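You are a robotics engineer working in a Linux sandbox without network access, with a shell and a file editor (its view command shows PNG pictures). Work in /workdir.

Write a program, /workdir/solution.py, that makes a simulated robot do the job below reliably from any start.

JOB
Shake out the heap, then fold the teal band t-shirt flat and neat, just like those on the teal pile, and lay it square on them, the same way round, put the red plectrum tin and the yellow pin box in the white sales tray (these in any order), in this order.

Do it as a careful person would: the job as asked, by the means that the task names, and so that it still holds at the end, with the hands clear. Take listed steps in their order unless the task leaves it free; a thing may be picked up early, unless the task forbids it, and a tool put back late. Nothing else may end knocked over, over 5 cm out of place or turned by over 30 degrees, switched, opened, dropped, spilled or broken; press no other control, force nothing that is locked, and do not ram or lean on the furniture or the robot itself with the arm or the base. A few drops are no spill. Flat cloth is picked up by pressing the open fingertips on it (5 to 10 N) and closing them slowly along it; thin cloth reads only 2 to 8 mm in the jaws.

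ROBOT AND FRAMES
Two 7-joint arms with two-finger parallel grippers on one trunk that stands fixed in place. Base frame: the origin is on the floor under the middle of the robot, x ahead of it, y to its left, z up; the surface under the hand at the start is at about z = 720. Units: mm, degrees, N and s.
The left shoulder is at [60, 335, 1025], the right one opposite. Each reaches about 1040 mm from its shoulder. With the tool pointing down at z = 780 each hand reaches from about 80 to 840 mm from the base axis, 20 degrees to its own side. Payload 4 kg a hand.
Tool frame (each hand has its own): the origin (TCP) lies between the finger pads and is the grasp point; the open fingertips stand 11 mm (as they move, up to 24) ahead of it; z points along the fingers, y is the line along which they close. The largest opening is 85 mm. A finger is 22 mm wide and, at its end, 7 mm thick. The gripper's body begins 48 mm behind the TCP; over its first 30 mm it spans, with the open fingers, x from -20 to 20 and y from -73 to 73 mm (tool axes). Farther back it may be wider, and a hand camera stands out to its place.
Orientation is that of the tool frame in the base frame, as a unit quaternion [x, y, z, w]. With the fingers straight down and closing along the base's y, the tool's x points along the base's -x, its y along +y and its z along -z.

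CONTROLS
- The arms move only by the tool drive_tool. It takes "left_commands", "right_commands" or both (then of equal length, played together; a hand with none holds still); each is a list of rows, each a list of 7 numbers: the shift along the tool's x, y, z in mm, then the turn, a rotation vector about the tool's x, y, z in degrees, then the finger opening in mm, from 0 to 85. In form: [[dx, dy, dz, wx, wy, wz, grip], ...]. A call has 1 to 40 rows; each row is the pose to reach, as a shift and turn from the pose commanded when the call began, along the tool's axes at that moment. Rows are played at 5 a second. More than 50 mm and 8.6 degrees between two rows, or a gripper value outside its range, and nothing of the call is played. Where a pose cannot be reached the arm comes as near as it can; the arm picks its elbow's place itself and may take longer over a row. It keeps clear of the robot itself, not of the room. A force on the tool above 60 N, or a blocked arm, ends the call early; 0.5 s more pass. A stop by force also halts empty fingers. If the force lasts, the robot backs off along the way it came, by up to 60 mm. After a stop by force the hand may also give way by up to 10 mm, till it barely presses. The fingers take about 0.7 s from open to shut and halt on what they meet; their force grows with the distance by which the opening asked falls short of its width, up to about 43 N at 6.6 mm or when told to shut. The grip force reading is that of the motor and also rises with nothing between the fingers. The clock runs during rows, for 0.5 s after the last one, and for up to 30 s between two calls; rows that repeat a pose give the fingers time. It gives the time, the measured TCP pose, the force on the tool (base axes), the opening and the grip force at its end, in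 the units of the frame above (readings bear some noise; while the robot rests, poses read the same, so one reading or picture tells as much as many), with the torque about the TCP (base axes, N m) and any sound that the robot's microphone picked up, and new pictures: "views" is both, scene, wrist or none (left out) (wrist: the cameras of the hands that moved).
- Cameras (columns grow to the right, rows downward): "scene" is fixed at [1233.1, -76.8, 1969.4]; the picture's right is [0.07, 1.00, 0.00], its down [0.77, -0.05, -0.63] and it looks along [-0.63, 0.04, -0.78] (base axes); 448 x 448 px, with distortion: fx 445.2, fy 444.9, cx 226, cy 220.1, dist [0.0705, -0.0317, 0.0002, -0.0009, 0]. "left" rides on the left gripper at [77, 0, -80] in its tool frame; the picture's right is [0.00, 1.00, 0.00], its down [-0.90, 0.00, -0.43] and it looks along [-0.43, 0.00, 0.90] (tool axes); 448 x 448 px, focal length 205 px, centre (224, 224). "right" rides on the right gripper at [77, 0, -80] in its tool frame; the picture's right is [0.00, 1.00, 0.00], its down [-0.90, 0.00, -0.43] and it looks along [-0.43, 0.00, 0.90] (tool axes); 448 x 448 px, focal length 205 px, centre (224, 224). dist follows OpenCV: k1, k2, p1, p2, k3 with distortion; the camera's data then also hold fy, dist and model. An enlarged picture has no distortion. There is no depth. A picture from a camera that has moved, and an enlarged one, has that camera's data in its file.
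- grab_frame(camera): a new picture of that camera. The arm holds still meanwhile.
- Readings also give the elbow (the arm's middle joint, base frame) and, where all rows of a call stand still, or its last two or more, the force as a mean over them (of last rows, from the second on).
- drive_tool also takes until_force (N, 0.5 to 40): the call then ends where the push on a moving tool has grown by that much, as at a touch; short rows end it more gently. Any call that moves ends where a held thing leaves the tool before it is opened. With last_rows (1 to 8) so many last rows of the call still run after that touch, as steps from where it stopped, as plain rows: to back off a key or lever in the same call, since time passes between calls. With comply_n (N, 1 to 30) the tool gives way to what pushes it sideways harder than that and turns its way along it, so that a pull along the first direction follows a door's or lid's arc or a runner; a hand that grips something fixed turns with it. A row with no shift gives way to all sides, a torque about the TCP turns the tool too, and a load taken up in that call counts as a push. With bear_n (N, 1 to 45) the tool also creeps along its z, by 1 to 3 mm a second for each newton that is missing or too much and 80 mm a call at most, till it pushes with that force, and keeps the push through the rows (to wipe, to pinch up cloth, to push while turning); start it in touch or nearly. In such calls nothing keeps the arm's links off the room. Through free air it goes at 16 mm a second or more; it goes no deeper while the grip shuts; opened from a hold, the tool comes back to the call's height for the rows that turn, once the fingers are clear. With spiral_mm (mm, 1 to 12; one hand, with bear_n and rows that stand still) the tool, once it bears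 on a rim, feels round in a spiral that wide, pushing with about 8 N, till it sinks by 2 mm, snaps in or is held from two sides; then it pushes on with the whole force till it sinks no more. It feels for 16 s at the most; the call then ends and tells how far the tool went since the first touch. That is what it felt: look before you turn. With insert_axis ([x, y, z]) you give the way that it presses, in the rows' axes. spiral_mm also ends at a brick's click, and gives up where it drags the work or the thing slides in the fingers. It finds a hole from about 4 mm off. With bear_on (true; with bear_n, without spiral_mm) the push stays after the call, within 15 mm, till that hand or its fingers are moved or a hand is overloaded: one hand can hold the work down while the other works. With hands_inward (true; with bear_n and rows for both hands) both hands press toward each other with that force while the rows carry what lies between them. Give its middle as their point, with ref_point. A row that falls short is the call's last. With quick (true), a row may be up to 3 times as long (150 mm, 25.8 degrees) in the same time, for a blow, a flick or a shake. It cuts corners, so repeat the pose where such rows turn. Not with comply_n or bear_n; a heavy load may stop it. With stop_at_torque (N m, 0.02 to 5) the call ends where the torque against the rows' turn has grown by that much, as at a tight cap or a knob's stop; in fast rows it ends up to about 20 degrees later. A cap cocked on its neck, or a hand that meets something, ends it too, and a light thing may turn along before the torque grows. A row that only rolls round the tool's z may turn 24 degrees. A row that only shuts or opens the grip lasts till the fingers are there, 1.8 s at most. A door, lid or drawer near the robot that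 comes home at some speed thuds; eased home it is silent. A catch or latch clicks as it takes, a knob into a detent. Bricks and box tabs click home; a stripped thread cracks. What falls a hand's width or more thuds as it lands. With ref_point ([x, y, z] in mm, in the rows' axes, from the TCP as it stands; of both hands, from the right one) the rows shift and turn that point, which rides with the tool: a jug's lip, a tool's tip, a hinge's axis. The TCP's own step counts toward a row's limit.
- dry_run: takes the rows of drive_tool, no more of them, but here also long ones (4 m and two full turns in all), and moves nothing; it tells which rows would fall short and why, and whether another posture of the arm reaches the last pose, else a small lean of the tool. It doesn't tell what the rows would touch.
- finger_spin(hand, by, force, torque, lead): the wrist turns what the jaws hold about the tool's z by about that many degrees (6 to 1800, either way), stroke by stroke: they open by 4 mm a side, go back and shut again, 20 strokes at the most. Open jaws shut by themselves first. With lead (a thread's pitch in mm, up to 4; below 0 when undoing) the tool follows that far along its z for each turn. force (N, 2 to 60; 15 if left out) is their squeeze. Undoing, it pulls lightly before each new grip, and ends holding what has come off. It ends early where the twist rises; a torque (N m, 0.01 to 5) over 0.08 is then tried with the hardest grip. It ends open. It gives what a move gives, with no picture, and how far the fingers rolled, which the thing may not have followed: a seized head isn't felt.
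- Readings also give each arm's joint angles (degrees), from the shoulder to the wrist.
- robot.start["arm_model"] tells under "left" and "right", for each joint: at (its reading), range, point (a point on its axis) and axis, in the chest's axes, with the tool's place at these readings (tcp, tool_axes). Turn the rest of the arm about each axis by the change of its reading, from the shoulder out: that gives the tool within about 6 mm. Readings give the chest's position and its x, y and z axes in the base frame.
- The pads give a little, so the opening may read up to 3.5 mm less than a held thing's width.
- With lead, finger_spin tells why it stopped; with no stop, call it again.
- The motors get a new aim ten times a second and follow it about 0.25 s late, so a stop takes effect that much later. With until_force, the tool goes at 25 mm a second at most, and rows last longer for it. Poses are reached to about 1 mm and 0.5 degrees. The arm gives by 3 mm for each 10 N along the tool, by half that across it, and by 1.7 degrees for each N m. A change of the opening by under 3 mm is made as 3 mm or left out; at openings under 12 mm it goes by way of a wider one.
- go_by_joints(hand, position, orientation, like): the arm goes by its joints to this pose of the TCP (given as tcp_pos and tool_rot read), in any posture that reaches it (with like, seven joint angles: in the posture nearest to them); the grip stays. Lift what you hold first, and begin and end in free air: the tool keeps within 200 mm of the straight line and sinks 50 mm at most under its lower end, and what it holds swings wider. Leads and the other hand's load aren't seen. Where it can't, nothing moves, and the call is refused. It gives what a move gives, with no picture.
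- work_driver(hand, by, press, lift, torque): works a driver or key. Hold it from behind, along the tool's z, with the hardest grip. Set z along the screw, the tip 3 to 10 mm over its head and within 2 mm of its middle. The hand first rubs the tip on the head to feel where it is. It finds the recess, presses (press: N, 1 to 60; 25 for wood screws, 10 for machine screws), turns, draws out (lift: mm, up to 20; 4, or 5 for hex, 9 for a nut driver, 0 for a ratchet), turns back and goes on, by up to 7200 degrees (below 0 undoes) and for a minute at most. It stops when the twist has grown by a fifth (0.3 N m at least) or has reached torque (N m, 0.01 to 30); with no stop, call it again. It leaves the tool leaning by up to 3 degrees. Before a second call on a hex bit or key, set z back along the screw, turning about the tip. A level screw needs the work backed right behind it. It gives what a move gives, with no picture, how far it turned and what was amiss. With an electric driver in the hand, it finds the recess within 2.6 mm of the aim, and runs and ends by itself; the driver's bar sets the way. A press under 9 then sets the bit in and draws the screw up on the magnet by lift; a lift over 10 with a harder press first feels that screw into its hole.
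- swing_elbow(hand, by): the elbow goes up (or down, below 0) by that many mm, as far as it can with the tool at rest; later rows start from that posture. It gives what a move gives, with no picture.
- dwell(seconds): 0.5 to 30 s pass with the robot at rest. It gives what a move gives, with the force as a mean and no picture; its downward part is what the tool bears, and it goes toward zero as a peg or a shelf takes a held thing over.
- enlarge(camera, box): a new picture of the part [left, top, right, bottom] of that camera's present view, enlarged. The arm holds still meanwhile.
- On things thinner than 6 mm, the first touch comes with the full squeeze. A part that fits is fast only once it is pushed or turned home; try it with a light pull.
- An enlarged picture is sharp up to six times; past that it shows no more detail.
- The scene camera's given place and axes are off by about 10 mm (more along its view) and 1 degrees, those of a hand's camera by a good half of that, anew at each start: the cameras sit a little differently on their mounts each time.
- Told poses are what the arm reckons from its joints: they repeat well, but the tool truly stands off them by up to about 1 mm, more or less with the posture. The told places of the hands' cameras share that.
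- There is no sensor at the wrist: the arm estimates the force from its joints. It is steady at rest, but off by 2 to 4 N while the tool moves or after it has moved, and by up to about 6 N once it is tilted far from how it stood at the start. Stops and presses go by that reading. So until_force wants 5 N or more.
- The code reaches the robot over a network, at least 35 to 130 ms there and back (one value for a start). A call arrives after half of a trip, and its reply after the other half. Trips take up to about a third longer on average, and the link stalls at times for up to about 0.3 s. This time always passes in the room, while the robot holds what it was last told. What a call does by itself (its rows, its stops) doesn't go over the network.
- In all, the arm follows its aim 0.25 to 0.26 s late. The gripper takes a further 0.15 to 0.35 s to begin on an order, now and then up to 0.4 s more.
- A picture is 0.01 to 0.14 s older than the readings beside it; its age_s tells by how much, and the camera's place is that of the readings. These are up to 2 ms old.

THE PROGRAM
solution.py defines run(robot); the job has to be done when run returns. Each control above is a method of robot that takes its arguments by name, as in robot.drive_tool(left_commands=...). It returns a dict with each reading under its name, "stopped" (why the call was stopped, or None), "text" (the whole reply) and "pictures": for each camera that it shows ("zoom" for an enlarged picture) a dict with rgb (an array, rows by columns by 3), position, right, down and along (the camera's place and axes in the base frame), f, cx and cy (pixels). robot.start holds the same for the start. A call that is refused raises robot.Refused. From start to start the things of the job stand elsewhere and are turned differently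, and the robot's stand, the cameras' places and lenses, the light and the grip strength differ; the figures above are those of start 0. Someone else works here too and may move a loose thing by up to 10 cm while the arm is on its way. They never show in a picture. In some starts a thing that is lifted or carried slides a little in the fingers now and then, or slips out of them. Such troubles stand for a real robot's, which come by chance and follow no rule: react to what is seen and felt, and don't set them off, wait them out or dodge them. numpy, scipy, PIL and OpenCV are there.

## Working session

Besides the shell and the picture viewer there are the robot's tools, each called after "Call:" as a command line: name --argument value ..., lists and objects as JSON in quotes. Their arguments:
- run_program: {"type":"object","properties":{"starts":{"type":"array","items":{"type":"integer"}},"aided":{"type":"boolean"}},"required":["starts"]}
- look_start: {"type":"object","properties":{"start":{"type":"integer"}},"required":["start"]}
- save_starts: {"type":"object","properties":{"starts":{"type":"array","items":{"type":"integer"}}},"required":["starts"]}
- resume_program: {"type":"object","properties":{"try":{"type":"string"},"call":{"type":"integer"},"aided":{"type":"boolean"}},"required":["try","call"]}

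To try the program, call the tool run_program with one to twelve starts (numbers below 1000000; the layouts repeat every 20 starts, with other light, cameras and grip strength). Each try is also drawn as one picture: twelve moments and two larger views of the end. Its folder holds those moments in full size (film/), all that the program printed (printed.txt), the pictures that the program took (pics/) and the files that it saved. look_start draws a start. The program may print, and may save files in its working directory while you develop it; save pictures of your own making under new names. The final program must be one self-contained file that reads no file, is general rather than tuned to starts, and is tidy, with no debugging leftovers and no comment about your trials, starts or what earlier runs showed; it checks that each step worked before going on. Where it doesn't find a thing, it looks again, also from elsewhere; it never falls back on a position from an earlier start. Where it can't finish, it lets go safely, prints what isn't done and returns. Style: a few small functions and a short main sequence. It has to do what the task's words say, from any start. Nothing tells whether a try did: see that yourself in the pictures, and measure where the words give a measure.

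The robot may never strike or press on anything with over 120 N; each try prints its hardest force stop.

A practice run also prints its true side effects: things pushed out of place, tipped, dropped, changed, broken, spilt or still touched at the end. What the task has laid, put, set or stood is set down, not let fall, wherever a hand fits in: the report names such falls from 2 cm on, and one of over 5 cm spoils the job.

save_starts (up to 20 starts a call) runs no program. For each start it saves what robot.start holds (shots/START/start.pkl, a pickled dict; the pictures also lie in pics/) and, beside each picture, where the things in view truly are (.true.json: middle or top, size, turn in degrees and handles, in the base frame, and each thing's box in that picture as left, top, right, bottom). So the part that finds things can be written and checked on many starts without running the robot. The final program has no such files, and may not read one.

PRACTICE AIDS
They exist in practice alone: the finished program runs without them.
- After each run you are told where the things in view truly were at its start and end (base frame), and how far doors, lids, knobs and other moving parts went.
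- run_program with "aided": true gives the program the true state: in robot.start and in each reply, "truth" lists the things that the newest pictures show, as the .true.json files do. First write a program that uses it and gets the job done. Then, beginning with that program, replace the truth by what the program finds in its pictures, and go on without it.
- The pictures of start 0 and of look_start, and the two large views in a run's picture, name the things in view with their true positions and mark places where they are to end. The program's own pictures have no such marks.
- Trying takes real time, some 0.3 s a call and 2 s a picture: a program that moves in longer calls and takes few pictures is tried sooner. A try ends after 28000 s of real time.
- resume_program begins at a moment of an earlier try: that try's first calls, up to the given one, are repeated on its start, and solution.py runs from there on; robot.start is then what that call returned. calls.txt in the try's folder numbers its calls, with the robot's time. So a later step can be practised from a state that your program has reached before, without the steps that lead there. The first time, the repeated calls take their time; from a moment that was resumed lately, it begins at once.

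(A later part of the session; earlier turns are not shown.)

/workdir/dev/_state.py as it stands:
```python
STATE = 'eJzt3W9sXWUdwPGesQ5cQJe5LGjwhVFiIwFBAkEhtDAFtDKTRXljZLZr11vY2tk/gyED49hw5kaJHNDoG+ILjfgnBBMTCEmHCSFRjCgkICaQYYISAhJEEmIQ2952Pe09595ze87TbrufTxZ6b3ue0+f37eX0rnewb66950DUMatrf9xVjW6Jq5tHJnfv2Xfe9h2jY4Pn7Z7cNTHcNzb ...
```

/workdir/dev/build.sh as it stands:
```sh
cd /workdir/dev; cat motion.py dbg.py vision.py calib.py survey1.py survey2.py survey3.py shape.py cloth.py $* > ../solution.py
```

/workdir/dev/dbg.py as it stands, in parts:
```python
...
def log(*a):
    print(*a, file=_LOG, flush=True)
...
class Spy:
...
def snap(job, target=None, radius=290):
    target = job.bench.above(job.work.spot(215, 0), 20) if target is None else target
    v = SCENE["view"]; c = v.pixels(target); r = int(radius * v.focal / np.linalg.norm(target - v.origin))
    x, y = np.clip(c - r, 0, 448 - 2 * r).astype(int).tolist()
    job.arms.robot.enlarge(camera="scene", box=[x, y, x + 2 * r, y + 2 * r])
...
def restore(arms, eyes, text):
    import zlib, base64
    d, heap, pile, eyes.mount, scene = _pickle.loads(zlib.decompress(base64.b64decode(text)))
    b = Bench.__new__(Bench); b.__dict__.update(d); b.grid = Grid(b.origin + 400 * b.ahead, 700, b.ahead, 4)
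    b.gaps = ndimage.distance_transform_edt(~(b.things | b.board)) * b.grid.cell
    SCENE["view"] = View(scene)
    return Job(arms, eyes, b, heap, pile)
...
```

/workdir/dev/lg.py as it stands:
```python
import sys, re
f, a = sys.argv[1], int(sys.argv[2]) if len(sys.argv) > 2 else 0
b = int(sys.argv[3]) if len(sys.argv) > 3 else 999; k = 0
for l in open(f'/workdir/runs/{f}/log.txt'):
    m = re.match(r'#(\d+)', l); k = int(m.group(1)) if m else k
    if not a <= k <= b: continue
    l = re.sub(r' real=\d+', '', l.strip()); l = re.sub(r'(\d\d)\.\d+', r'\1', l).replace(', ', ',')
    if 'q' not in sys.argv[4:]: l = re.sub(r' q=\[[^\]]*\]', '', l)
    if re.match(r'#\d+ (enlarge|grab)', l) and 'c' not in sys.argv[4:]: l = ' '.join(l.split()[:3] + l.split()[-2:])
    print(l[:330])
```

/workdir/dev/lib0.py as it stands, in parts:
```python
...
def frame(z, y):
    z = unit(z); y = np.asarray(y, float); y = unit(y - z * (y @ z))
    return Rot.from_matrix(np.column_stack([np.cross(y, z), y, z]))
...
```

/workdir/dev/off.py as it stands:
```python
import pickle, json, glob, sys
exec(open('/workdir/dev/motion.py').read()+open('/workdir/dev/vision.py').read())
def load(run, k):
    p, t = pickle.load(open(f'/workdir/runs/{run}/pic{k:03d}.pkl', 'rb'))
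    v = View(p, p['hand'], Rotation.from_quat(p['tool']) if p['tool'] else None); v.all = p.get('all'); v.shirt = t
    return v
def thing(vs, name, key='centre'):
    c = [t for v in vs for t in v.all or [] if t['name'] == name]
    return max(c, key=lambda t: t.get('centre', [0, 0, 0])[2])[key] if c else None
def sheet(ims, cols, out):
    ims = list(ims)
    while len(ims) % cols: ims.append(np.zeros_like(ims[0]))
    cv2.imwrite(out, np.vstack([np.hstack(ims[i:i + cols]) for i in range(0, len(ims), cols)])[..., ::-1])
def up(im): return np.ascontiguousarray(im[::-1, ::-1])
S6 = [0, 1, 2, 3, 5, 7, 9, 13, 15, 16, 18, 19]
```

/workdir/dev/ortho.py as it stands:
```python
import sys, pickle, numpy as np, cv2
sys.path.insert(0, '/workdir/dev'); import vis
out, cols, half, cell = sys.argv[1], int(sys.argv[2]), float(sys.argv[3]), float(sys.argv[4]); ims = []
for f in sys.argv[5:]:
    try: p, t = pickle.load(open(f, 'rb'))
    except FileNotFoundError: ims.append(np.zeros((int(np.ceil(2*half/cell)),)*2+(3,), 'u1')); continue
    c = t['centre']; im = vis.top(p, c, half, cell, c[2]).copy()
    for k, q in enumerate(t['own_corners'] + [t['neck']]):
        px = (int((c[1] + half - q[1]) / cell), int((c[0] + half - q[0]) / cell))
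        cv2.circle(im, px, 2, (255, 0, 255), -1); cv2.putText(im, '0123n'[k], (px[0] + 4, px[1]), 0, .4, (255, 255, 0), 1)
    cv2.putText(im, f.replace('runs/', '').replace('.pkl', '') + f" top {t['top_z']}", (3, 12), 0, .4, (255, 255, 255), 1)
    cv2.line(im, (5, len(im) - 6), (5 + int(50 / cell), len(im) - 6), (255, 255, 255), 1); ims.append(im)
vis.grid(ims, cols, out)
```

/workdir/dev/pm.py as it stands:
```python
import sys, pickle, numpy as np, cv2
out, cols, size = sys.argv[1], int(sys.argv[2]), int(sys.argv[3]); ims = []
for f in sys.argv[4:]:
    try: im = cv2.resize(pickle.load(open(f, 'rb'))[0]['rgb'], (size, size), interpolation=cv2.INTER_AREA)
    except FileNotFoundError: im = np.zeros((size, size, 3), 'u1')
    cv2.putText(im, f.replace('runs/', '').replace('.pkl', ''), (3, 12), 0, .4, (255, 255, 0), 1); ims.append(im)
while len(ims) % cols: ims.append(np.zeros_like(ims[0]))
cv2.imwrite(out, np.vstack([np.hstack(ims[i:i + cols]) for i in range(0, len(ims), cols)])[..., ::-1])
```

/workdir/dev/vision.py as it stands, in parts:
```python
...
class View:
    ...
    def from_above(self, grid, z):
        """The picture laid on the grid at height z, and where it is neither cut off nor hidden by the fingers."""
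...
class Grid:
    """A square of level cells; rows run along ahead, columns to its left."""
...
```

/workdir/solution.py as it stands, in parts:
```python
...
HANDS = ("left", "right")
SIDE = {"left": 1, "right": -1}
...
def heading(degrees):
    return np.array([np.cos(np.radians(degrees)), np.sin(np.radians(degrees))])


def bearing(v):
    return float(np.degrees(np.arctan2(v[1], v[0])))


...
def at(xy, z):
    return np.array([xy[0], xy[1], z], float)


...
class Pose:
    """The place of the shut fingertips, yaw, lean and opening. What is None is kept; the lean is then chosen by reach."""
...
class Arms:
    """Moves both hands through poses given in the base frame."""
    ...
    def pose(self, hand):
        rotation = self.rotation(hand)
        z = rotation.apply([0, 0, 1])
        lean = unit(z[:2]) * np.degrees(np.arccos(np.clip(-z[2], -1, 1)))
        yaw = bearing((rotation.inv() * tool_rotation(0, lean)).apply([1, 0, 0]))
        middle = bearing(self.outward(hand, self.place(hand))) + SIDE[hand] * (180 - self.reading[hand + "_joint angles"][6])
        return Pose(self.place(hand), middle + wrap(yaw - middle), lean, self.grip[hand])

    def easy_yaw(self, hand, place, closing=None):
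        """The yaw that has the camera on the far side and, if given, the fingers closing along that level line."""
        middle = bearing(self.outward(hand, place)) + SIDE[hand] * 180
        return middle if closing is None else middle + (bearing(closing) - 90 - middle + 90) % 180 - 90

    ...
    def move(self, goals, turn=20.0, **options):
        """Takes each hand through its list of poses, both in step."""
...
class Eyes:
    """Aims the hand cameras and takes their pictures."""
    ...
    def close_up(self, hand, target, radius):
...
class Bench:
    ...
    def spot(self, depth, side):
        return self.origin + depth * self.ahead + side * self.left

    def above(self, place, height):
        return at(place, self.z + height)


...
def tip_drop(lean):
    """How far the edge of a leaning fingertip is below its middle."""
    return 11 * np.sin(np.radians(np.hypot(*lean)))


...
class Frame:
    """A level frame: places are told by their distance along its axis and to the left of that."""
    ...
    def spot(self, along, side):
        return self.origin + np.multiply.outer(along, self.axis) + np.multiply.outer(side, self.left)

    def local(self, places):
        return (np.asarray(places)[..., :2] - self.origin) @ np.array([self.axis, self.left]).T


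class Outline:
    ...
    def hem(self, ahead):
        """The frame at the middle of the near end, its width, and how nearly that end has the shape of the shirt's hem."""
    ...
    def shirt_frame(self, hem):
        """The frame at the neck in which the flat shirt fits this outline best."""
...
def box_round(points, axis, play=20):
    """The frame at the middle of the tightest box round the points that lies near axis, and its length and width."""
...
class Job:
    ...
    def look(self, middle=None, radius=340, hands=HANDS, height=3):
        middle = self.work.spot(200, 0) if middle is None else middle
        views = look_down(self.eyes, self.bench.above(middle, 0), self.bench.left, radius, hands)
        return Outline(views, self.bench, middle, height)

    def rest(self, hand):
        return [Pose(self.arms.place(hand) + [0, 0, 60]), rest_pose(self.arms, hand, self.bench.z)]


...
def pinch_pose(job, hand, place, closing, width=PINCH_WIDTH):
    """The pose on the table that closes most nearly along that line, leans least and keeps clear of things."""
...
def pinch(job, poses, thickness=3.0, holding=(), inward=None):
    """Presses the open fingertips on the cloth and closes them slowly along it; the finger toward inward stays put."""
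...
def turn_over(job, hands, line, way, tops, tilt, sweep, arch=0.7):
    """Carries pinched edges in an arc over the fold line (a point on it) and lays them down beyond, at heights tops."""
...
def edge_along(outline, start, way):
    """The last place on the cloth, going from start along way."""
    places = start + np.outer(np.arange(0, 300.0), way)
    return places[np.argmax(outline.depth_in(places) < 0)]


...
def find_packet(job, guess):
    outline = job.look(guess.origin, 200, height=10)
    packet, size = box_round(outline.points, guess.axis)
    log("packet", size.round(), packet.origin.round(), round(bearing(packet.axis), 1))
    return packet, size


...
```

```bash
cd /workdir; python dev/lg.py 017_start7 0 99 | cut -c1-200; grep -v '^#' runs/017_start7/log.txt | cut -c1-900; ls runs/017_start7/*.pkl; rm -f v/b.png; python dev/pm.py v/b.png 4 330 $(ls runs/017_start7/pic*.pkl | sed -n '1p;3,7p;9,10p')
```

```text
clock 02:21:13 157
{'stopped': None,'text': 'left hand would fall short: row 2 (row 2: joint 6 at its end (1 is at the shoulder); short by 620 mm and 0.0 degrees; no clear posture reaches the last pose from here)','left
{'stopped': None,'text': 'every row is in reach','every row is in reach': '','truth': [{'name': 'teal band t-shirt','centre': [536,17,728],'corners': [[731,92,724],[311,112,731],[302,-55,724],[725,-74
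#1 t=160 n=4 l [473,163,1079] F[-0.6,-0.3,-0.7] o=85 r [469,-115,1079] F[-1.3,-0.3,-1.3] o=85
#2 enlarge left 0.51 753
#3 enlarge right 0.51 753
#4 t=162 n=6 l [720,87,757] F[-0.7,1.3,0.7] o=42 r [714,-63,755] F[-0.2,-0.6,2.9] o=42
#5 t=164 n=3 l [720,85,747] F[-0.4,1.2,2.5] o=42 r [714,-62,748] F[-2.1,-2.7,5.3] o=42
#6 t=165 n=3 l [720,84,747] F[-1.0,1.7,6.4] o=42 r [714,-61,748] F[-1.7,-2.8,8.2] o=42
#7 t=168 n=9 l [704,83,749] F[2.7,0.8,8.0] o=4.3 r [697,-59,749] F[3.1,0.3,8.4] o=3.5
#8 enlarge scene 0.49 753
#9 t=169 n=4 l [648,85,837] F[1.4,0.8,-2.0] o=4.1 r [642,-59,837] F[2.6,-0.1,-2.5] o=3.5
#10 enlarge scene 0.43 830
#11 t=171 n=4 l [526,89,888] F[0.4,0.9,-3.2] o=4.1 r [522,-53,887] F[-0.4,-0.6,0.0] o=3.5
#12 enlarge scene 0.31 886
#13 t=173 n=4 l [400,93,854] F[1.0,1.3,-0.9] o=4.1 r [397,-48,854] F[0.3,1.1,-0.2] o=3.5
#14 enlarge scene 0.27 855
#15 t=175 n=4 l [350,93,768] F[-0.5,1.8,-1.8] o=4.1 r [345,-46,768] F[0.5,1.3,1.5] o=3.5
#16 enlarge scene 0.25 770
#17 enlarge scene 0.25 770
#18 t=179 n=8 l [291,94,839] F[0.3,1.3,-3.1] o=24 r [285,-43,838] F[-0.1,-0.7,0.0] o=24
#19 t=183 n=7 l [348,158,1017] F[0.3,1.9,-2.4] o=85 r [346,-114,1017] F[0.0,-0.2,-1.0] o=85
#20 enlarge left 0.25 772
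#21 enlarge right 0.25 772
packet [202. 181.] [419.  20.] -2.5
clock 02:23:18
clock 02:21:13 157.7
{'stopped': None, 'text': 'left hand would fall short: row 2 (row 2: joint 6 at its end (1 is at the shoulder); short by 620.0 mm and 0.0 degrees; no clear posture reaches the last pose from here)', 'left hand would fall short': 'row 2 (row 2: joint 6 at its end (1 is at the shoulder); short by 620.0 mm and 0.0 degrees; no clear posture reaches the last pose from here)', 'truth': [{'name': 'teal band t-shirt', 'centre': [536.0, 17.0, 728.0], 'corners': [[731.0, 92.0, 724.0], [311.0, 112.0, 731.0], [302.0, -55.0, 724.0], [725.0, -74.0, 726.0]], 'top_z': 753.0, 'own_corners': [[311.0, -19.0, 739.0], [315.0, 66.0, 744.0], [630.0, 53.0, 749.0], [643.0, -59.0, 738.0]], 'lies_open': 0.51, 'neck': [735.0, 13.0, 722.0]}, {'name': 'red plectrum tin', 'centre': [387.0, -318.0, 758.0], 'size': [42.0, 42.0, 20.0], 'yaw': -101.0, 'tilt': 0, 'foot_top_z': [748.0, 768.0]}, {'name': 'tray', 'top': [375.
{'stopped': None, 'text': 'every row is in reach', 'every row is in reach': '', 'truth': [{'name': 'teal band t-shirt', 'centre': [536.0, 17.0, 728.0], 'corners': [[731.0, 92.0, 724.0], [311.0, 112.0, 731.0], [302.0, -55.0, 724.0], [725.0, -74.0, 726.0]], 'top_z': 753.0, 'own_corners': [[311.0, -19.0, 739.0], [315.0, 66.0, 744.0], [630.0, 53.0, 749.0], [643.0, -59.0, 738.0]], 'lies_open': 0.51, 'neck': [735.0, 13.0, 722.0]}, {'name': 'red plectrum tin', 'centre': [387.0, -318.0, 758.0], 'size': [42.0, 42.0, 20.0], 'yaw': -101.0, 'tilt': 0, 'foot_top_z': [748.0, 768.0]}, {'name': 'tray', 'top': [375.0, -422.0, 752.0], 'size': [124.0, 69.0], 'yaw': -101.0}, {'name': 'yellow pin box', 'centre': [402.0, -252.0, 759.0], 'size': [34.0, 46.0, 22.0], 'yaw': -101.0, 'tilt': 0, 'foot_top_z': [748.0,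 770.0]}, {'name': 'folded teal t-shirt', 'centre': [546.0, -391.0, 800.0], 'size': [189.0, 229.0, 2
packet [202. 181.] [419.  20.] -2.5
clock 02:23:18
runs/017_start7/pic002.pkl
runs/017_start7/pic003.pkl
runs/017_start7/pic008.pkl
runs/017_start7/pic010.pkl
runs/017_start7/pic012.pkl
runs/017_start7/pic014.pkl
runs/017_start7/pic016.pkl
runs/017_start7/pic017.pkl
runs/017_start7/pic020.pkl
runs/017_start7/pic021.pkl
```

View /workdir/v/b.png

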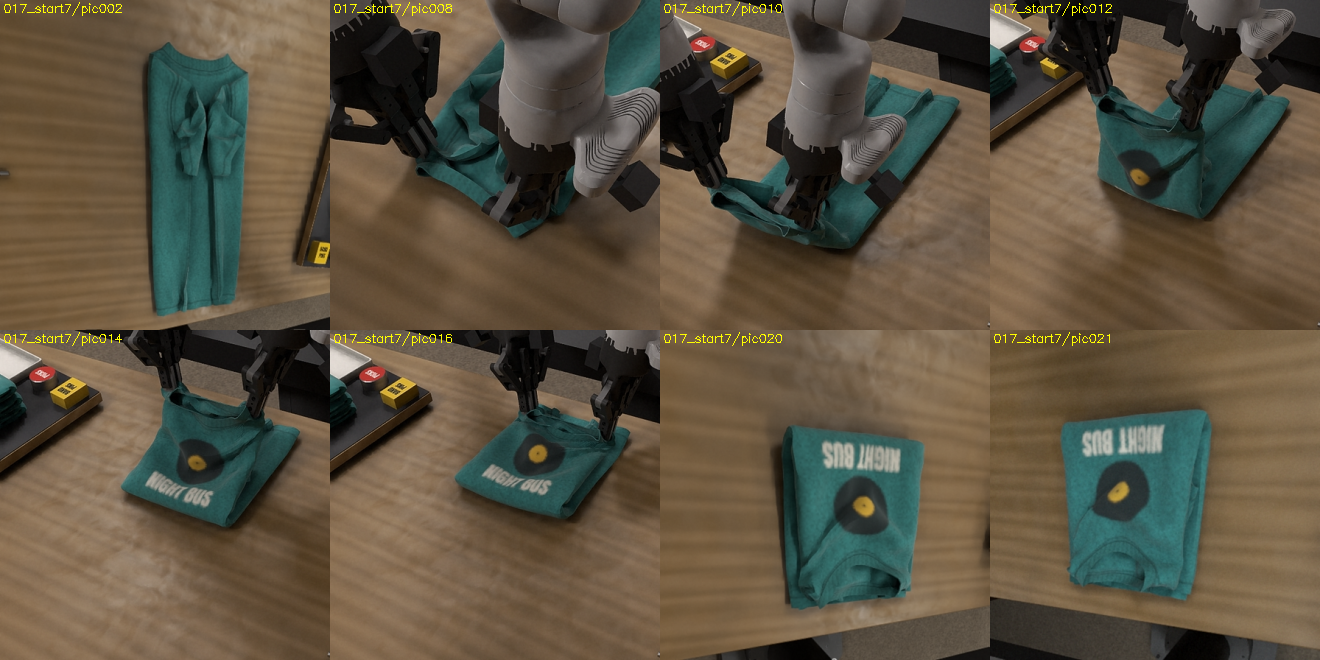

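```bash
cd /workdir; for s in 0 2 5 7 9 18; do echo $s $(grep -B2 '^likeness' runs/008_start$s/log.txt | grep -E 'enlarge left|likeness' | awk '{printf "%s %s; ", $1, $2}'); done
```

```text
0 #42 enlarge; likeness 1.01; #50 enlarge; likeness 1.01;
2 #42 enlarge; likeness 1.01; #50 enlarge; likeness 1.01;
5 #42 enlarge; likeness 0.86; #52 enlarge; likeness 1.01; #60 enlarge; likeness 1.02;
7 #42 enlarge; likeness 0.86; #52 enlarge; likeness 1.01; #60 enlarge; likeness 1.01;
9 #42 enlarge; likeness 0.86; #52 enlarge; likeness 1.01; #60 enlarge; likeness 1.02;
18 #42 enlarge; likeness 0.84; #52 enlarge; likeness 1.02; #60 enlarge; likeness 1.02;
```

```bash
cd /workdir; rm -f v/b.png; python dev/ortho.py v/b.png 4 300 1.8 runs/008_start{0,2}/pic0{42,50}.pkl runs/008_start{5,7,9,18}/pic0{52,60}.pkl
```

```text
(no output)
```

View /workdir/v/b.png

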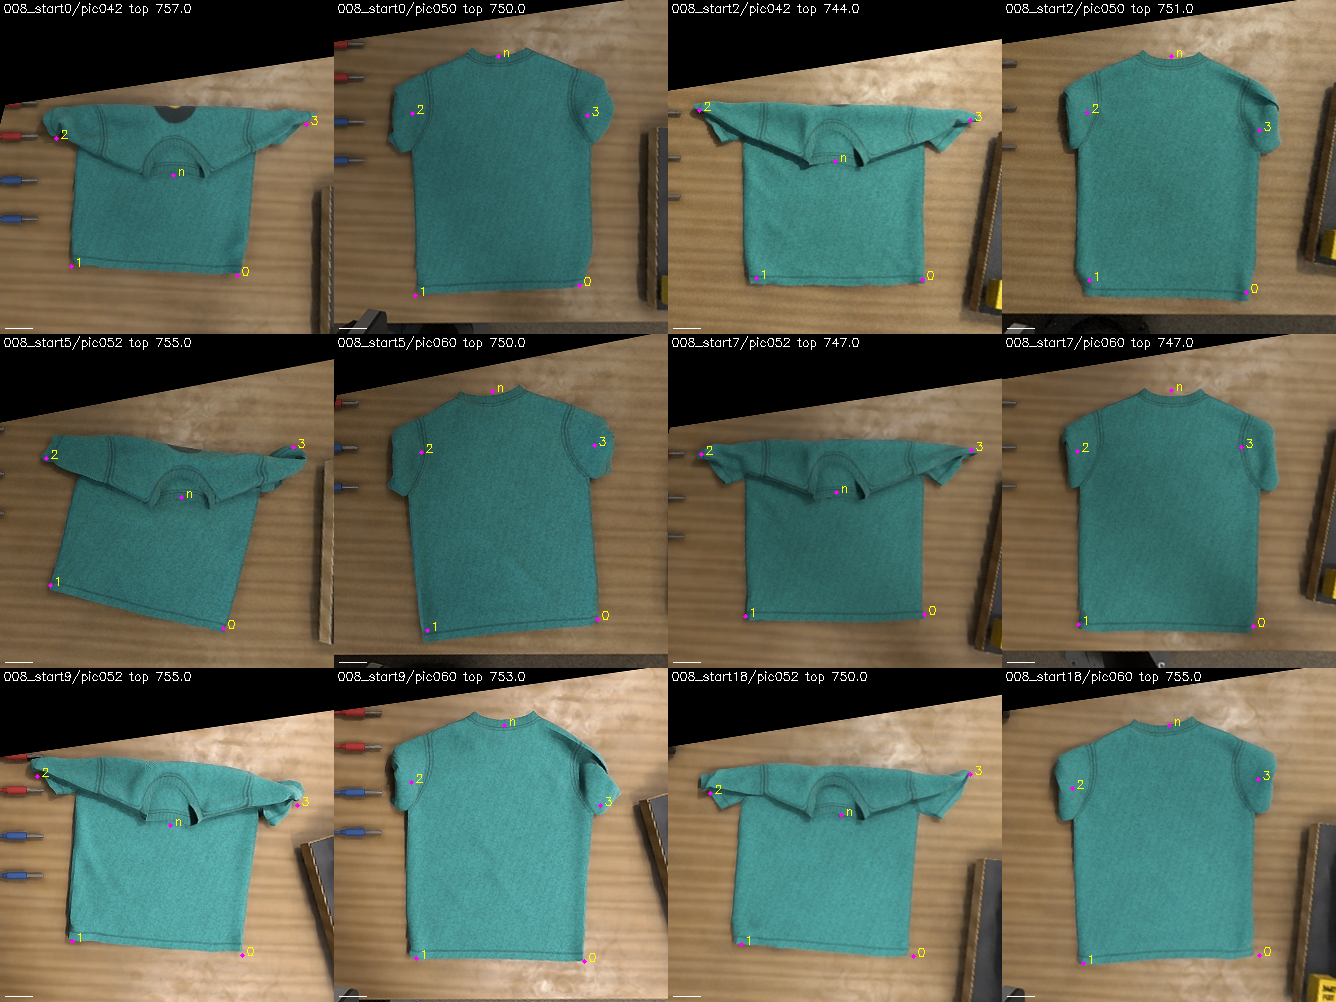

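```bash
cd /workdir; cat > dev/e8.py <<'E'
VARIANT = dict(across=1, width=32, tilt=20, sweep=25, hem_width=40, hem_tilt=20, hem_sweep=30, wide=46, sweep_end=40, skew=5, drag=18)
def collar_over(job, frame):
    arms = job.arms
    outline = job.look(frame.spot(-200, 0), 270)
    strip, size = box_round(outline.points, frame.axis, 10)
    poses, width = {}, VARIANT["hem_width"]
    for hand in HANDS:
        place = edge_along(outline, strip.spot(100, SIDE[hand] * 76), strip.axis) - (width / 2 - 6) * strip.axis
        lean = -15 * SIDE[hand] * strip.left
        poses[hand] = Pose(job.bench.above(place, tip_drop(lean)), bearing(strip.axis) + SIDE[hand] * 270, lean, width)
    pinch(job, poses, 8, inward={h: -strip.axis for h in HANDS})
    goals = {}
    for hand in HANDS:
        p = arms.pose(hand); flap = strip.local(p.place)[0] + 4
        goals[hand] = [Pose(p.place + at(-(flap - 4) * (1 - np.cos(a)) * strip.axis + SIDE[hand] * 5 * strip.left, 0.35 * flap * np.sin(a) + 18 * np.sin(a / 2)),
                            p.yaw, p.lean + 30 * a / np.pi * strip.axis, step=40) for a in np.linspace(0, np.pi, 9)[1:]]
    arms.move({h: g[:4] for h, g in goals.items()}); snap(job, job.bench.above(strip.spot(0, 0), 60), 230)
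    arms.move({h: g[4:] for h, g in goals.items()}); snap(job, job.bench.above(strip.spot(-100, 0), 30), 200)
    ends = {h: arms.pose(h) for h in HANDS}; way = -strip.axis
    arms.move({h: [Pose(grip=24), Pose(), Pose(), Pose(p.place + at(30 * way + SIDE[h] * 15 * strip.left, -3), None, p.lean, step=12),
                   Pose(p.place + at(60 * way + SIDE[h] * 20 * strip.left, 70), None, p.lean, step=40)] for h, p in ends.items()})
    return Frame(strip.spot(-size[0] / 4, 0), strip.axis)
def run(robot):
    robot = Spy(robot); arms = Arms(robot); eyes = Eyes(arms); job = restore(arms, eyes, STATE)
    log("clock", _time.strftime("%X"), robot.start["time_s"])
    try:
        packet = collar_over(job, Frame([738, 27], heading(1)))
        packet, _ = find_packet(job, packet)
        arms.move({"right": job.rest("right")})
        side_view(job, job.bench.above(packet.origin, 15))
    except Trouble as trouble:
        log("TROUBLE", trouble); print(trouble)
        arms.move({h: [Pose(grip=60), Pose(arms.place(h) + [0, 0, 100])] for h in HANDS}); job.look()
    log("clock", _time.strftime("%X"))
E
cat >> dev/dbg.py <<'E'
def side_view(job, target, radius=140):
    arms = job.arms; yaw = bearing(job.bench.left) + 180
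    lean = -50 * job.bench.left; place = target + at(230 * job.bench.left, 30)
    arms.move({"left": [Pose(place + [0, 0, 150], arms.easy_yaw("left", place) + 90, lean), Pose(place, None, lean)]})
    job.eyes.close_up("left", target, radius)
E
sh dev/build.sh _state.py e8.py; python -c "import ast;ast.parse(open('solution.py').read())"
```

```text
(no output)
```

Call:
resume_program --try "008_start7" --call 79 --aided true

```text
start 7: the program ran to its end; ended at 188 s after 18 calls; force stops 0; side effects: none; picture: runs/018_start7/film.png
truly, at the start (base frame, mm): teal band t-shirt middle [388.0, 468.0, 751.0], its own corners (two of the hem, then the upper outer ends) [[390.0, 400.0, 722.0], [386.0, 459.0, 721.0], [486.0, 501.0, 721.0], [313.0, 414.0, 721.0]], the middle of its top edge [398.0, 568.0, 722.0], 21% lying open; red plectrum tin middle [387.0, -318.0, 758.0], turned -101.0 degrees; tray top [375.0, -422.0, 752.0], turned -101.0 degrees; yellow pin box middle [402.0, -252.0, 759.0], turned -101.0 degrees; folded teal t-shirt middle [546.0, -391.0, 800.0], turned -100.0 degrees; folded teal t-shirt middle [552.0, -395.0, 779.0], turned -99.0 degrees; folded teal t-shirt middle [545.0, -399.0, 758.0], turned -102.0 degrees; black merch board middle [502.0, -382.0, 734.0], turned -101.0 degrees; blue lead plug middle [570.0, 347.0, 727.0], turned -178.0 degrees; white sales tray middle [375.0, -422.0, 756.0], turned -101.0 degrees; blue lead plug middle [640.0, 347.0, 727.0], turned -1.0 degrees; red lead plug middle [720.0, 347.0, 727.0], turned -1.0 degrees; red lead plug middle [780.0, 347.0, 727.0], turned -178.0 degrees; blue jack lead middle [606.0, 500.0, 724.0]
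truly, at the end (base frame, mm): teal band t-shirt middle [410.0, 22.0, 734.0], its own corners (two of the hem, then the upper outer ends) [[305.0, -23.0, 737.0], [302.0, 54.0, 734.0], [423.0, 48.0, 733.0], [446.0, -58.0, 731.0]], the middle of its top edge [315.0, 33.0, 728.0], 26% lying open; red plectrum tin middle [387.0, -318.0, 758.0], turned -101.0 degrees; tray top [375.0, -422.0, 752.0], turned -101.0 degrees; yellow pin box middle [402.0, -252.0, 759.0], turned -101.0 degrees; blue lead plug middle [570.0, 347.0, 727.0], turned -178.0 degrees; blue lead plug middle [640.0, 347.0, 727.0], turned -1.0 degrees; blue jack lead middle [606.0, 500.0, 724.0]; red lead plug middle [720.0, 347.0, 727.0], turned -1.0 degrees; folded teal t-shirt middle [546.0, -391.0, 800.0], turned -100.0 degrees; folded teal t-shirt middle [552.0, -395.0, 779.0], turned -99.0 degrees; white sales tray middle [375.0, -422.0, 756.0], turned -101.0 degrees; folded teal t-shirt middle [545.0, -399.0, 758.0], turned -102.0 degrees; red lead plug middle [780.0, 347.0, 727.0], turned -178.0 degrees; black merch board middle [502.0, -382.0, 734.0], turned -101.0 degrees; red jack lead middle [751.0, 498.0, 724.0]
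```

```bash
cd /workdir; python dev/lg.py 018_start7 0 99 | cut -c1-200|tail -12; rm -f v/b.png; python dev/pm.py v/b.png 3 400 $(ls runs/018_start7/pic*.pkl | sed -n '3,8p')
```

```text
#9 enlarge scene 0.35 821
#10 t=175 n=7 l [337,102,767] F[-1.2,-0.1,-1.4] o=4.1 r [328,-54,765] F[1.5,1.1,1.2] o=3.5
#11 enlarge scene 0.26 766
#12 t=178 n=8 l [279,123,837] F[1.6,1.7,-2.4] o=24 r [269,-70,836] F[0.2,1.0,0.2] o=23
#13 t=182 n=7 l [347,157,1018] F[0.9,1.0,-1.9] o=85 r [347,-115,1017] F[0.0,0.1,0.6] o=85
#14 enlarge left 0.26 756
#15 enlarge right 0.26 756
packet [205. 185.] [405.  20.] -1.0
#16 t=185 n=6 r [439,-451,1124] F[-0.2,0.4,-0.2] o=85
#17 t=187 n=7 l [406,268,779] F[0.1,1.8,0.3] o=85
#18 enlarge left 0.26 756
clock 02:32:35
```

View /workdir/v/b.png

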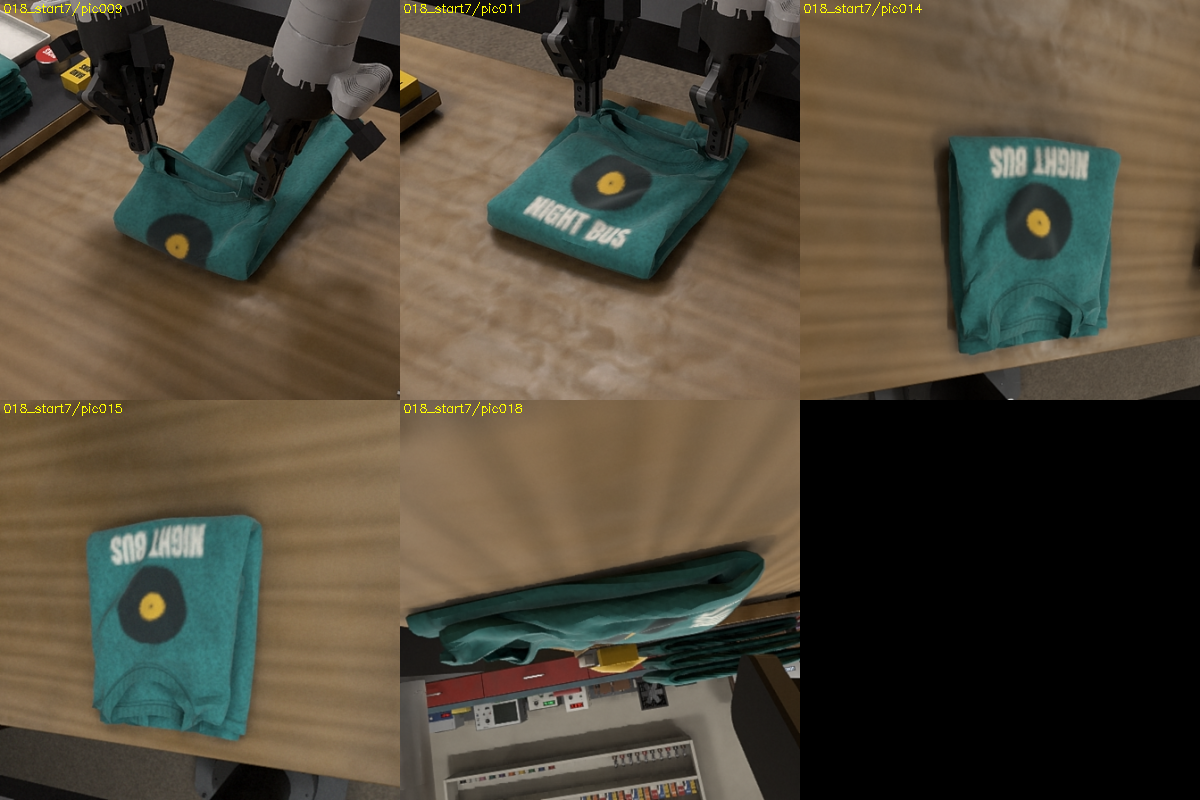

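```bash
cd /workdir; cat > dev/e9.py <<'E'
VARIANT = {}
def one(job, outline, frame, half, hand, part):
    outward, width = SIDE[hand] * frame.left, 36; inset = 14
    if part == "sleeve":
        place = edge_along(outline, frame.spot(-95, SIDE[hand] * 110), outward) - inset * outward
    else:
        end = edge_along(outline, frame.spot(-300, SIDE[hand] * 90), -frame.axis)
        place = edge_along(outline, end + 30 * frame.axis, outward) - inset * outward
    pinch(job, {hand: pinch_pose(job, hand, place, outward, width)}, inward={hand: -outward})
    turn_over(job, [hand], frame.spot(0, SIDE[hand] * half), -outward, {hand: 16 if part == "sleeve" else 10}, 0, 30, 0.5)
    return job.look()
def run(robot):
    robot = Spy(robot); arms = Arms(robot); eyes = Eyes(arms); job = restore(arms, eyes, STATE)
    log("clock", _time.strftime("%X"), robot.start["time_s"])
    global snap
    snap = lambda *a: None
    try:
        outline = job.look(); frame = outline.shirt_frame(outline.hem(job.bench.ahead)[1])
        for hand, part in (("left", "sleeve"), ("left", "hem"), ("right", "hem"), ("right", "sleeve")):
            outline = one(job, outline, frame, 96, hand, part)
    except Trouble as trouble:
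        log("TROUBLE", trouble); print(trouble)
    log("clock", _time.strftime("%X"))
E
sh dev/build.sh _state.py e9.py; python -c "import ast;ast.parse(open('solution.py').read())"
```

```text
(no output)
```

Call:
resume_program --try "008_start7" --call 59 --aided true

```text
start 7: the program ran to its end; ended at 185 s after 35 calls; force stops 0; side effects: none; picture: runs/019_start7/film.png
truly, at the start (base frame, mm): teal band t-shirt middle [388.0, 468.0, 751.0], its own corners (two of the hem, then the upper outer ends) [[390.0, 400.0, 722.0], [386.0, 459.0, 721.0], [486.0, 501.0, 721.0], [313.0, 414.0, 721.0]], the middle of its top edge [398.0, 568.0, 722.0], 21% lying open; red plectrum tin middle [387.0, -318.0, 758.0], turned -101.0 degrees; tray top [375.0, -422.0, 752.0], turned -101.0 degrees; yellow pin box middle [402.0, -252.0, 759.0], turned -101.0 degrees; folded teal t-shirt middle [546.0, -391.0, 800.0], turned -100.0 degrees; folded teal t-shirt middle [552.0, -395.0, 779.0], turned -99.0 degrees; folded teal t-shirt middle [545.0, -399.0, 758.0], turned -102.0 degrees; black merch board middle [502.0, -382.0, 734.0], turned -101.0 degrees; blue lead plug middle [570.0, 347.0, 727.0], turned -178.0 degrees; white sales tray middle [375.0, -422.0, 756.0], turned -101.0 degrees; blue lead plug middle [640.0, 347.0, 727.0], turned -1.0 degrees; red lead plug middle [720.0, 347.0, 727.0], turned -1.0 degrees; red lead plug middle [780.0, 347.0, 727.0], turned -178.0 degrees; blue jack lead middle [606.0, 500.0, 724.0]
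truly, at the end (base frame, mm): teal band t-shirt middle [534.0, 14.0, 727.0], its own corners (two of the hem, then the upper outer ends) [[307.0, -107.0, 731.0], [345.0, 41.0, 736.0], [621.0, 44.0, 742.0], [640.0, -62.0, 740.0]], the middle of its top edge [734.0, 15.0, 722.0], 56% lying open; red plectrum tin middle [387.0, -318.0, 758.0], turned -101.0 degrees; tray top [375.0, -422.0, 752.0], turned -101.0 degrees; yellow pin box middle [402.0, -252.0, 759.0], turned -101.0 degrees
```

```bash
cd /workdir; grep -v '^#' runs/019_start7/log.txt; rm -f v/b.png; python dev/ortho.py v/b.png 3 280 1.4 $(ls runs/019_start7/pic*.pkl | awk 'NR%2==1')
```

```text
clock 02:37:02 125.2
clock 02:40:53
```

View /workdir/v/b.png

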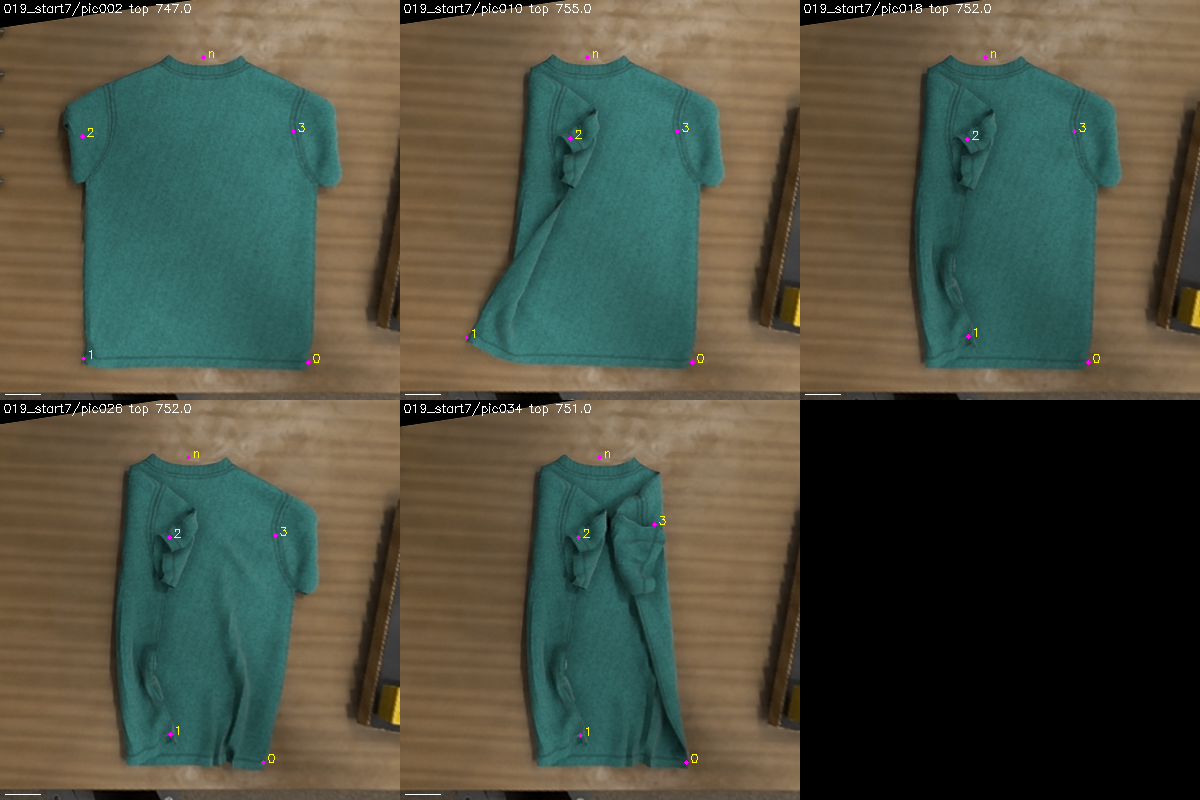

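```bash
cd /workdir; python - <<'E'
import pickle,numpy as np
for f in ['018_start7/pic014','017_start7/pic020','016_start7/pic012','016_start7/pic034','018_start7/pic002']:
    p,t=pickle.load(open(f'runs/{f}.pkl','rb')); c=np.array(t['corners'])
    print(f,t['corners'],np.linalg.norm(np.diff(np.vstack([c,c[:1]])[:,:2],axis=0),axis=1).round(),t['top_z'])
print([x for x in p['all'] if 'folded' in x['name'] or 'board' in x['name']])
E
cat > dev/t8.py <<'E'
exec(open('/workdir/dev/off.py').read()); exec(open('/workdir/dev/shape.py').read()); exec(open('/workdir/dev/things.py').read())
ims=[]
for run,k,z in (('006_start0',14,808),('006_start9',9,808),('018_start7',14,738),('018_start7',15,738)):
    v=load(run,k)
    if z>800: c=np.array(thing([v],'folded teal t-shirt')[:2]); yaw=thing([v],'folded teal t-shirt','yaw')+90
    else: c=np.array(v.shirt['centre'][:2]); yaw=180
    g=Grid(c,160,heading(yaw),1); im=up(v.from_above(g,z)[0]); cv2.rectangle(im,(160-94,160-114),(160+94,160+114),(255,0,255),1); ims.append(im)
sheet(ims,4,'/workdir/v/b.png')
E
rm -f v/b.png; python dev/t8.py
```

```text
018_start7/pic014 [[497.0, -69.0, 730.0], [504.0, 109.0, 729.0], [300.0, 115.0, 724.0], [297.0, -63.0, 724.0]] [178. 204. 178. 200.] 756.0
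017_start7/pic020 [[517.0, 104.0, 745.0], [319.0, 115.0, 730.0], [311.0, -61.0, 724.0], [512.0, -70.0, 743.0]] [198. 176. 201. 174.] 772.0
016_start7/pic012 [[696.0, -75.0, 726.0], [701.0, 97.0, 731.0], [489.0, 106.0, 730.0], [492.0, -72.0, 737.0]] [172. 212. 178. 204.] 758.0
016_start7/pic034 [[642.0, -307.0, 823.0], [460.0, -290.0, 832.0], [431.0, -455.0, 816.0], [624.0, -501.0, 817.0]] [183. 168. 198. 195.] 846.0
018_start7/pic002 [[731.0, 92.0, 724.0], [311.0, 112.0, 731.0], [302.0, -55.0, 724.0], [725.0, -74.0, 726.0]] [420. 167. 423. 166.] 753.0
[{'name': 'folded teal t-shirt', 'centre': [546.0, -391.0, 800.0], 'size': [189.0, 229.0, 21.0], 'yaw': -100.0, 'tilt': 0, 'foot_top_z': [790.0, 810.0]}, {'name': 'folded teal t-shirt', 'centre': [552.0, -395.0, 779.0], 'size': [189.0, 229.0, 21.0], 'yaw': -99.0, 'tilt': 0, 'foot_top_z': [766.0, 791.0]}, {'name': 'folded teal t-shirt', 'centre': [545.0, -399.0, 758.0], 'size': [189.0, 229.0, 21.0], 'yaw': -102.0, 'tilt': 0, 'foot_top_z': [746.0, 770.0]}, {'name': 'black merch board', 'centre': [502.0, -382.0, 734.0], 'size': [270.0, 320.0, 28.0], 'yaw': -101.0, 'tilt': 0, 'foot_top_z': [720.0, 748.0]}]
```

View /workdir/v/b.png

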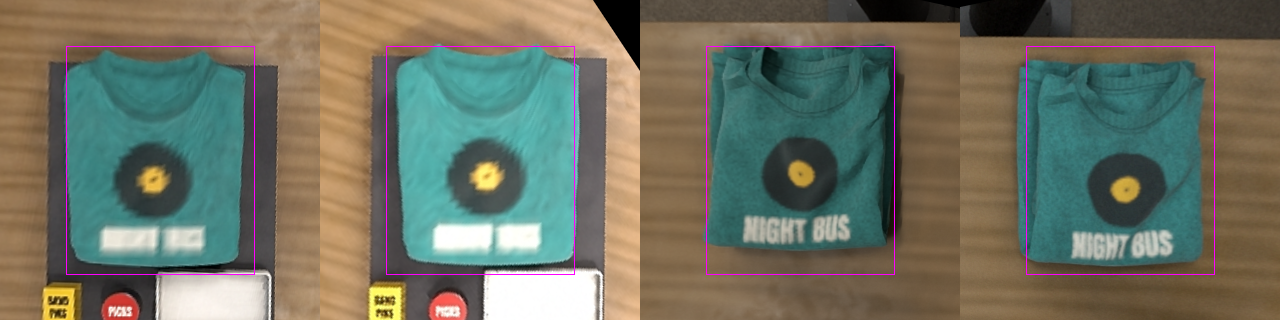

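```bash
cd /workdir; mkdir -p dev/old; cp dev/*.py dev/old/; python - <<'E'
import pickle, numpy as np, sys
sys.path[:0]=['/workdir/dev']
import os; os.chdir('/workdir/tmp'); sys.path.insert(0,'/workdir')
import solution as S
for s in (0,2,5,7,9,18):
    d,heap,pile,m,_=pickle.load(open(f'/workdir/runs/008_start{s}/bench.pkl','rb'))
    g=S.Grid(d['origin']+400*d['ahead'],700,d['ahead'],4)
    p,_=pickle.load(open(f'/workdir/runs/008_start{s}/pic009.pkl','rb'))
    B=[x for x in p['all'] if 'board' in x['name']][0]
    f,size=S.box_round(g.points[d['board']],S.heading(B['yaw']+90),3)
    print(s,f.local(B['centre'][:2]).round(),size.round(),round(S.bearing(f.axis)-B['yaw']-90), 'E',d['origin'].round(), round(d['z'],1))
E
python - <<'E'
import json,glob
for n in range(20):
    th=[]
    for c in ('scene','left','right'): th+=json.load(open(f'/workdir/shots/{n}/pics/000_{c}.true.json'))['things']
    g=lambda nm:[t for t in th if t['name']==nm]
    P=g('folded teal t-shirt'); B=g('black merch board')
    print(n, max(P,key=lambda t:t['centre'][2])['centre'] if P else None, (B[0]['centre'][:2],B[0]['yaw']+90) if B else None, g('teal band t-shirt')[0]['centre'] if g('teal band t-shirt') else None)
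E
```

```text
0 [-7. 42.] [329. 341.] 1 E [372. -44.] 719.8
2 [-13.  45.] [346. 342.] 2 E [471. -70.] 720.6
5 [-15.  55.] [340. 344.] 1 E [568. -24.] 720.5
7 [-16.  46.] [346. 343.] 3 E [274.  37.] 719.5
9 [ 5. 55.] [339. 349.] 0 E [ 267. -323.] 720.0
18 [-14.  61.] [348. 376.] 2 E [221. 187.] 720.0
0 [610.0, -447.0, 800.0] ([564.0, -446.0], 0.0) [496.0, 383.0, 751.0]
1 [804.0, -458.0, 800.0] ([759.0, -449.0], -11.0) [663.0, 411.0, 751.0]
2 [751.0, -479.0, 800.0] ([707.0, -471.0], -10.0) [577.0, 356.0, 751.0]
3 [651.0, -377.0, 800.0] ([607.0, -368.0], -10.0) [465.0, 482.0, 751.0]
4 [668.0, -359.0, 800.0] ([623.0, -351.0], -9.0) [520.0, 545.0, 751.0]
5 None None [669.0, 402.0, 751.0]
6 [618.0, -454.0, 800.0] ([573.0, -456.0], 4.0) [494.0, 366.0, 751.0]
7 [546.0, -391.0, 800.0] ([502.0, -382.0], -11.0) [388.0, 468.0, 751.0]
8 [639.0, -446.0, 800.0] ([594.0, -450.0], 6.0) [501.0, 359.0, 751.0]
9 [553.0, -714.0, 800.0] ([509.0, -726.0], 16.0) [371.0, 114.0, 751.0]
10 [622.0, -413.0, 800.0] ([577.0, -417.0], 6.0) [514.0, 404.0, 751.0]
11 [569.0, -409.0, 800.0] ([524.0, -409.0], 1.0) [443.0, 443.0, 751.0]
12 [591.0, -389.0, 800.0] ([547.0, -381.0], -9.0) [460.0, 429.0, 751.0]
13 [828.0, -434.0, 800.0] ([784.0, -444.0], 15.0) [682.0, 372.0, 751.0]
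14 [644.0, -295.0, 800.0] ([600.0, -284.0], -13.0) [471.0, 546.0, 751.0]
15 [570.0, -325.0, 800.0] ([524.0, -324.0], 1.0) [452.0, 539.0, 751.0]
16 [146.0, -918.0, 800.0] ([110.0, -891.0], -36.0) [641.0, -167.0, 751.0]
17 [546.0, -418.0, 800.0] ([503.0, -405.0], -16.0) [387.0, 485.0, 751.0]
18 [473.0, -248.0, 800.0] ([428.0, -243.0], -6.0) [327.0, 638.0, 751.0]
19 None None [623.0, 314.0, 751.0]
```

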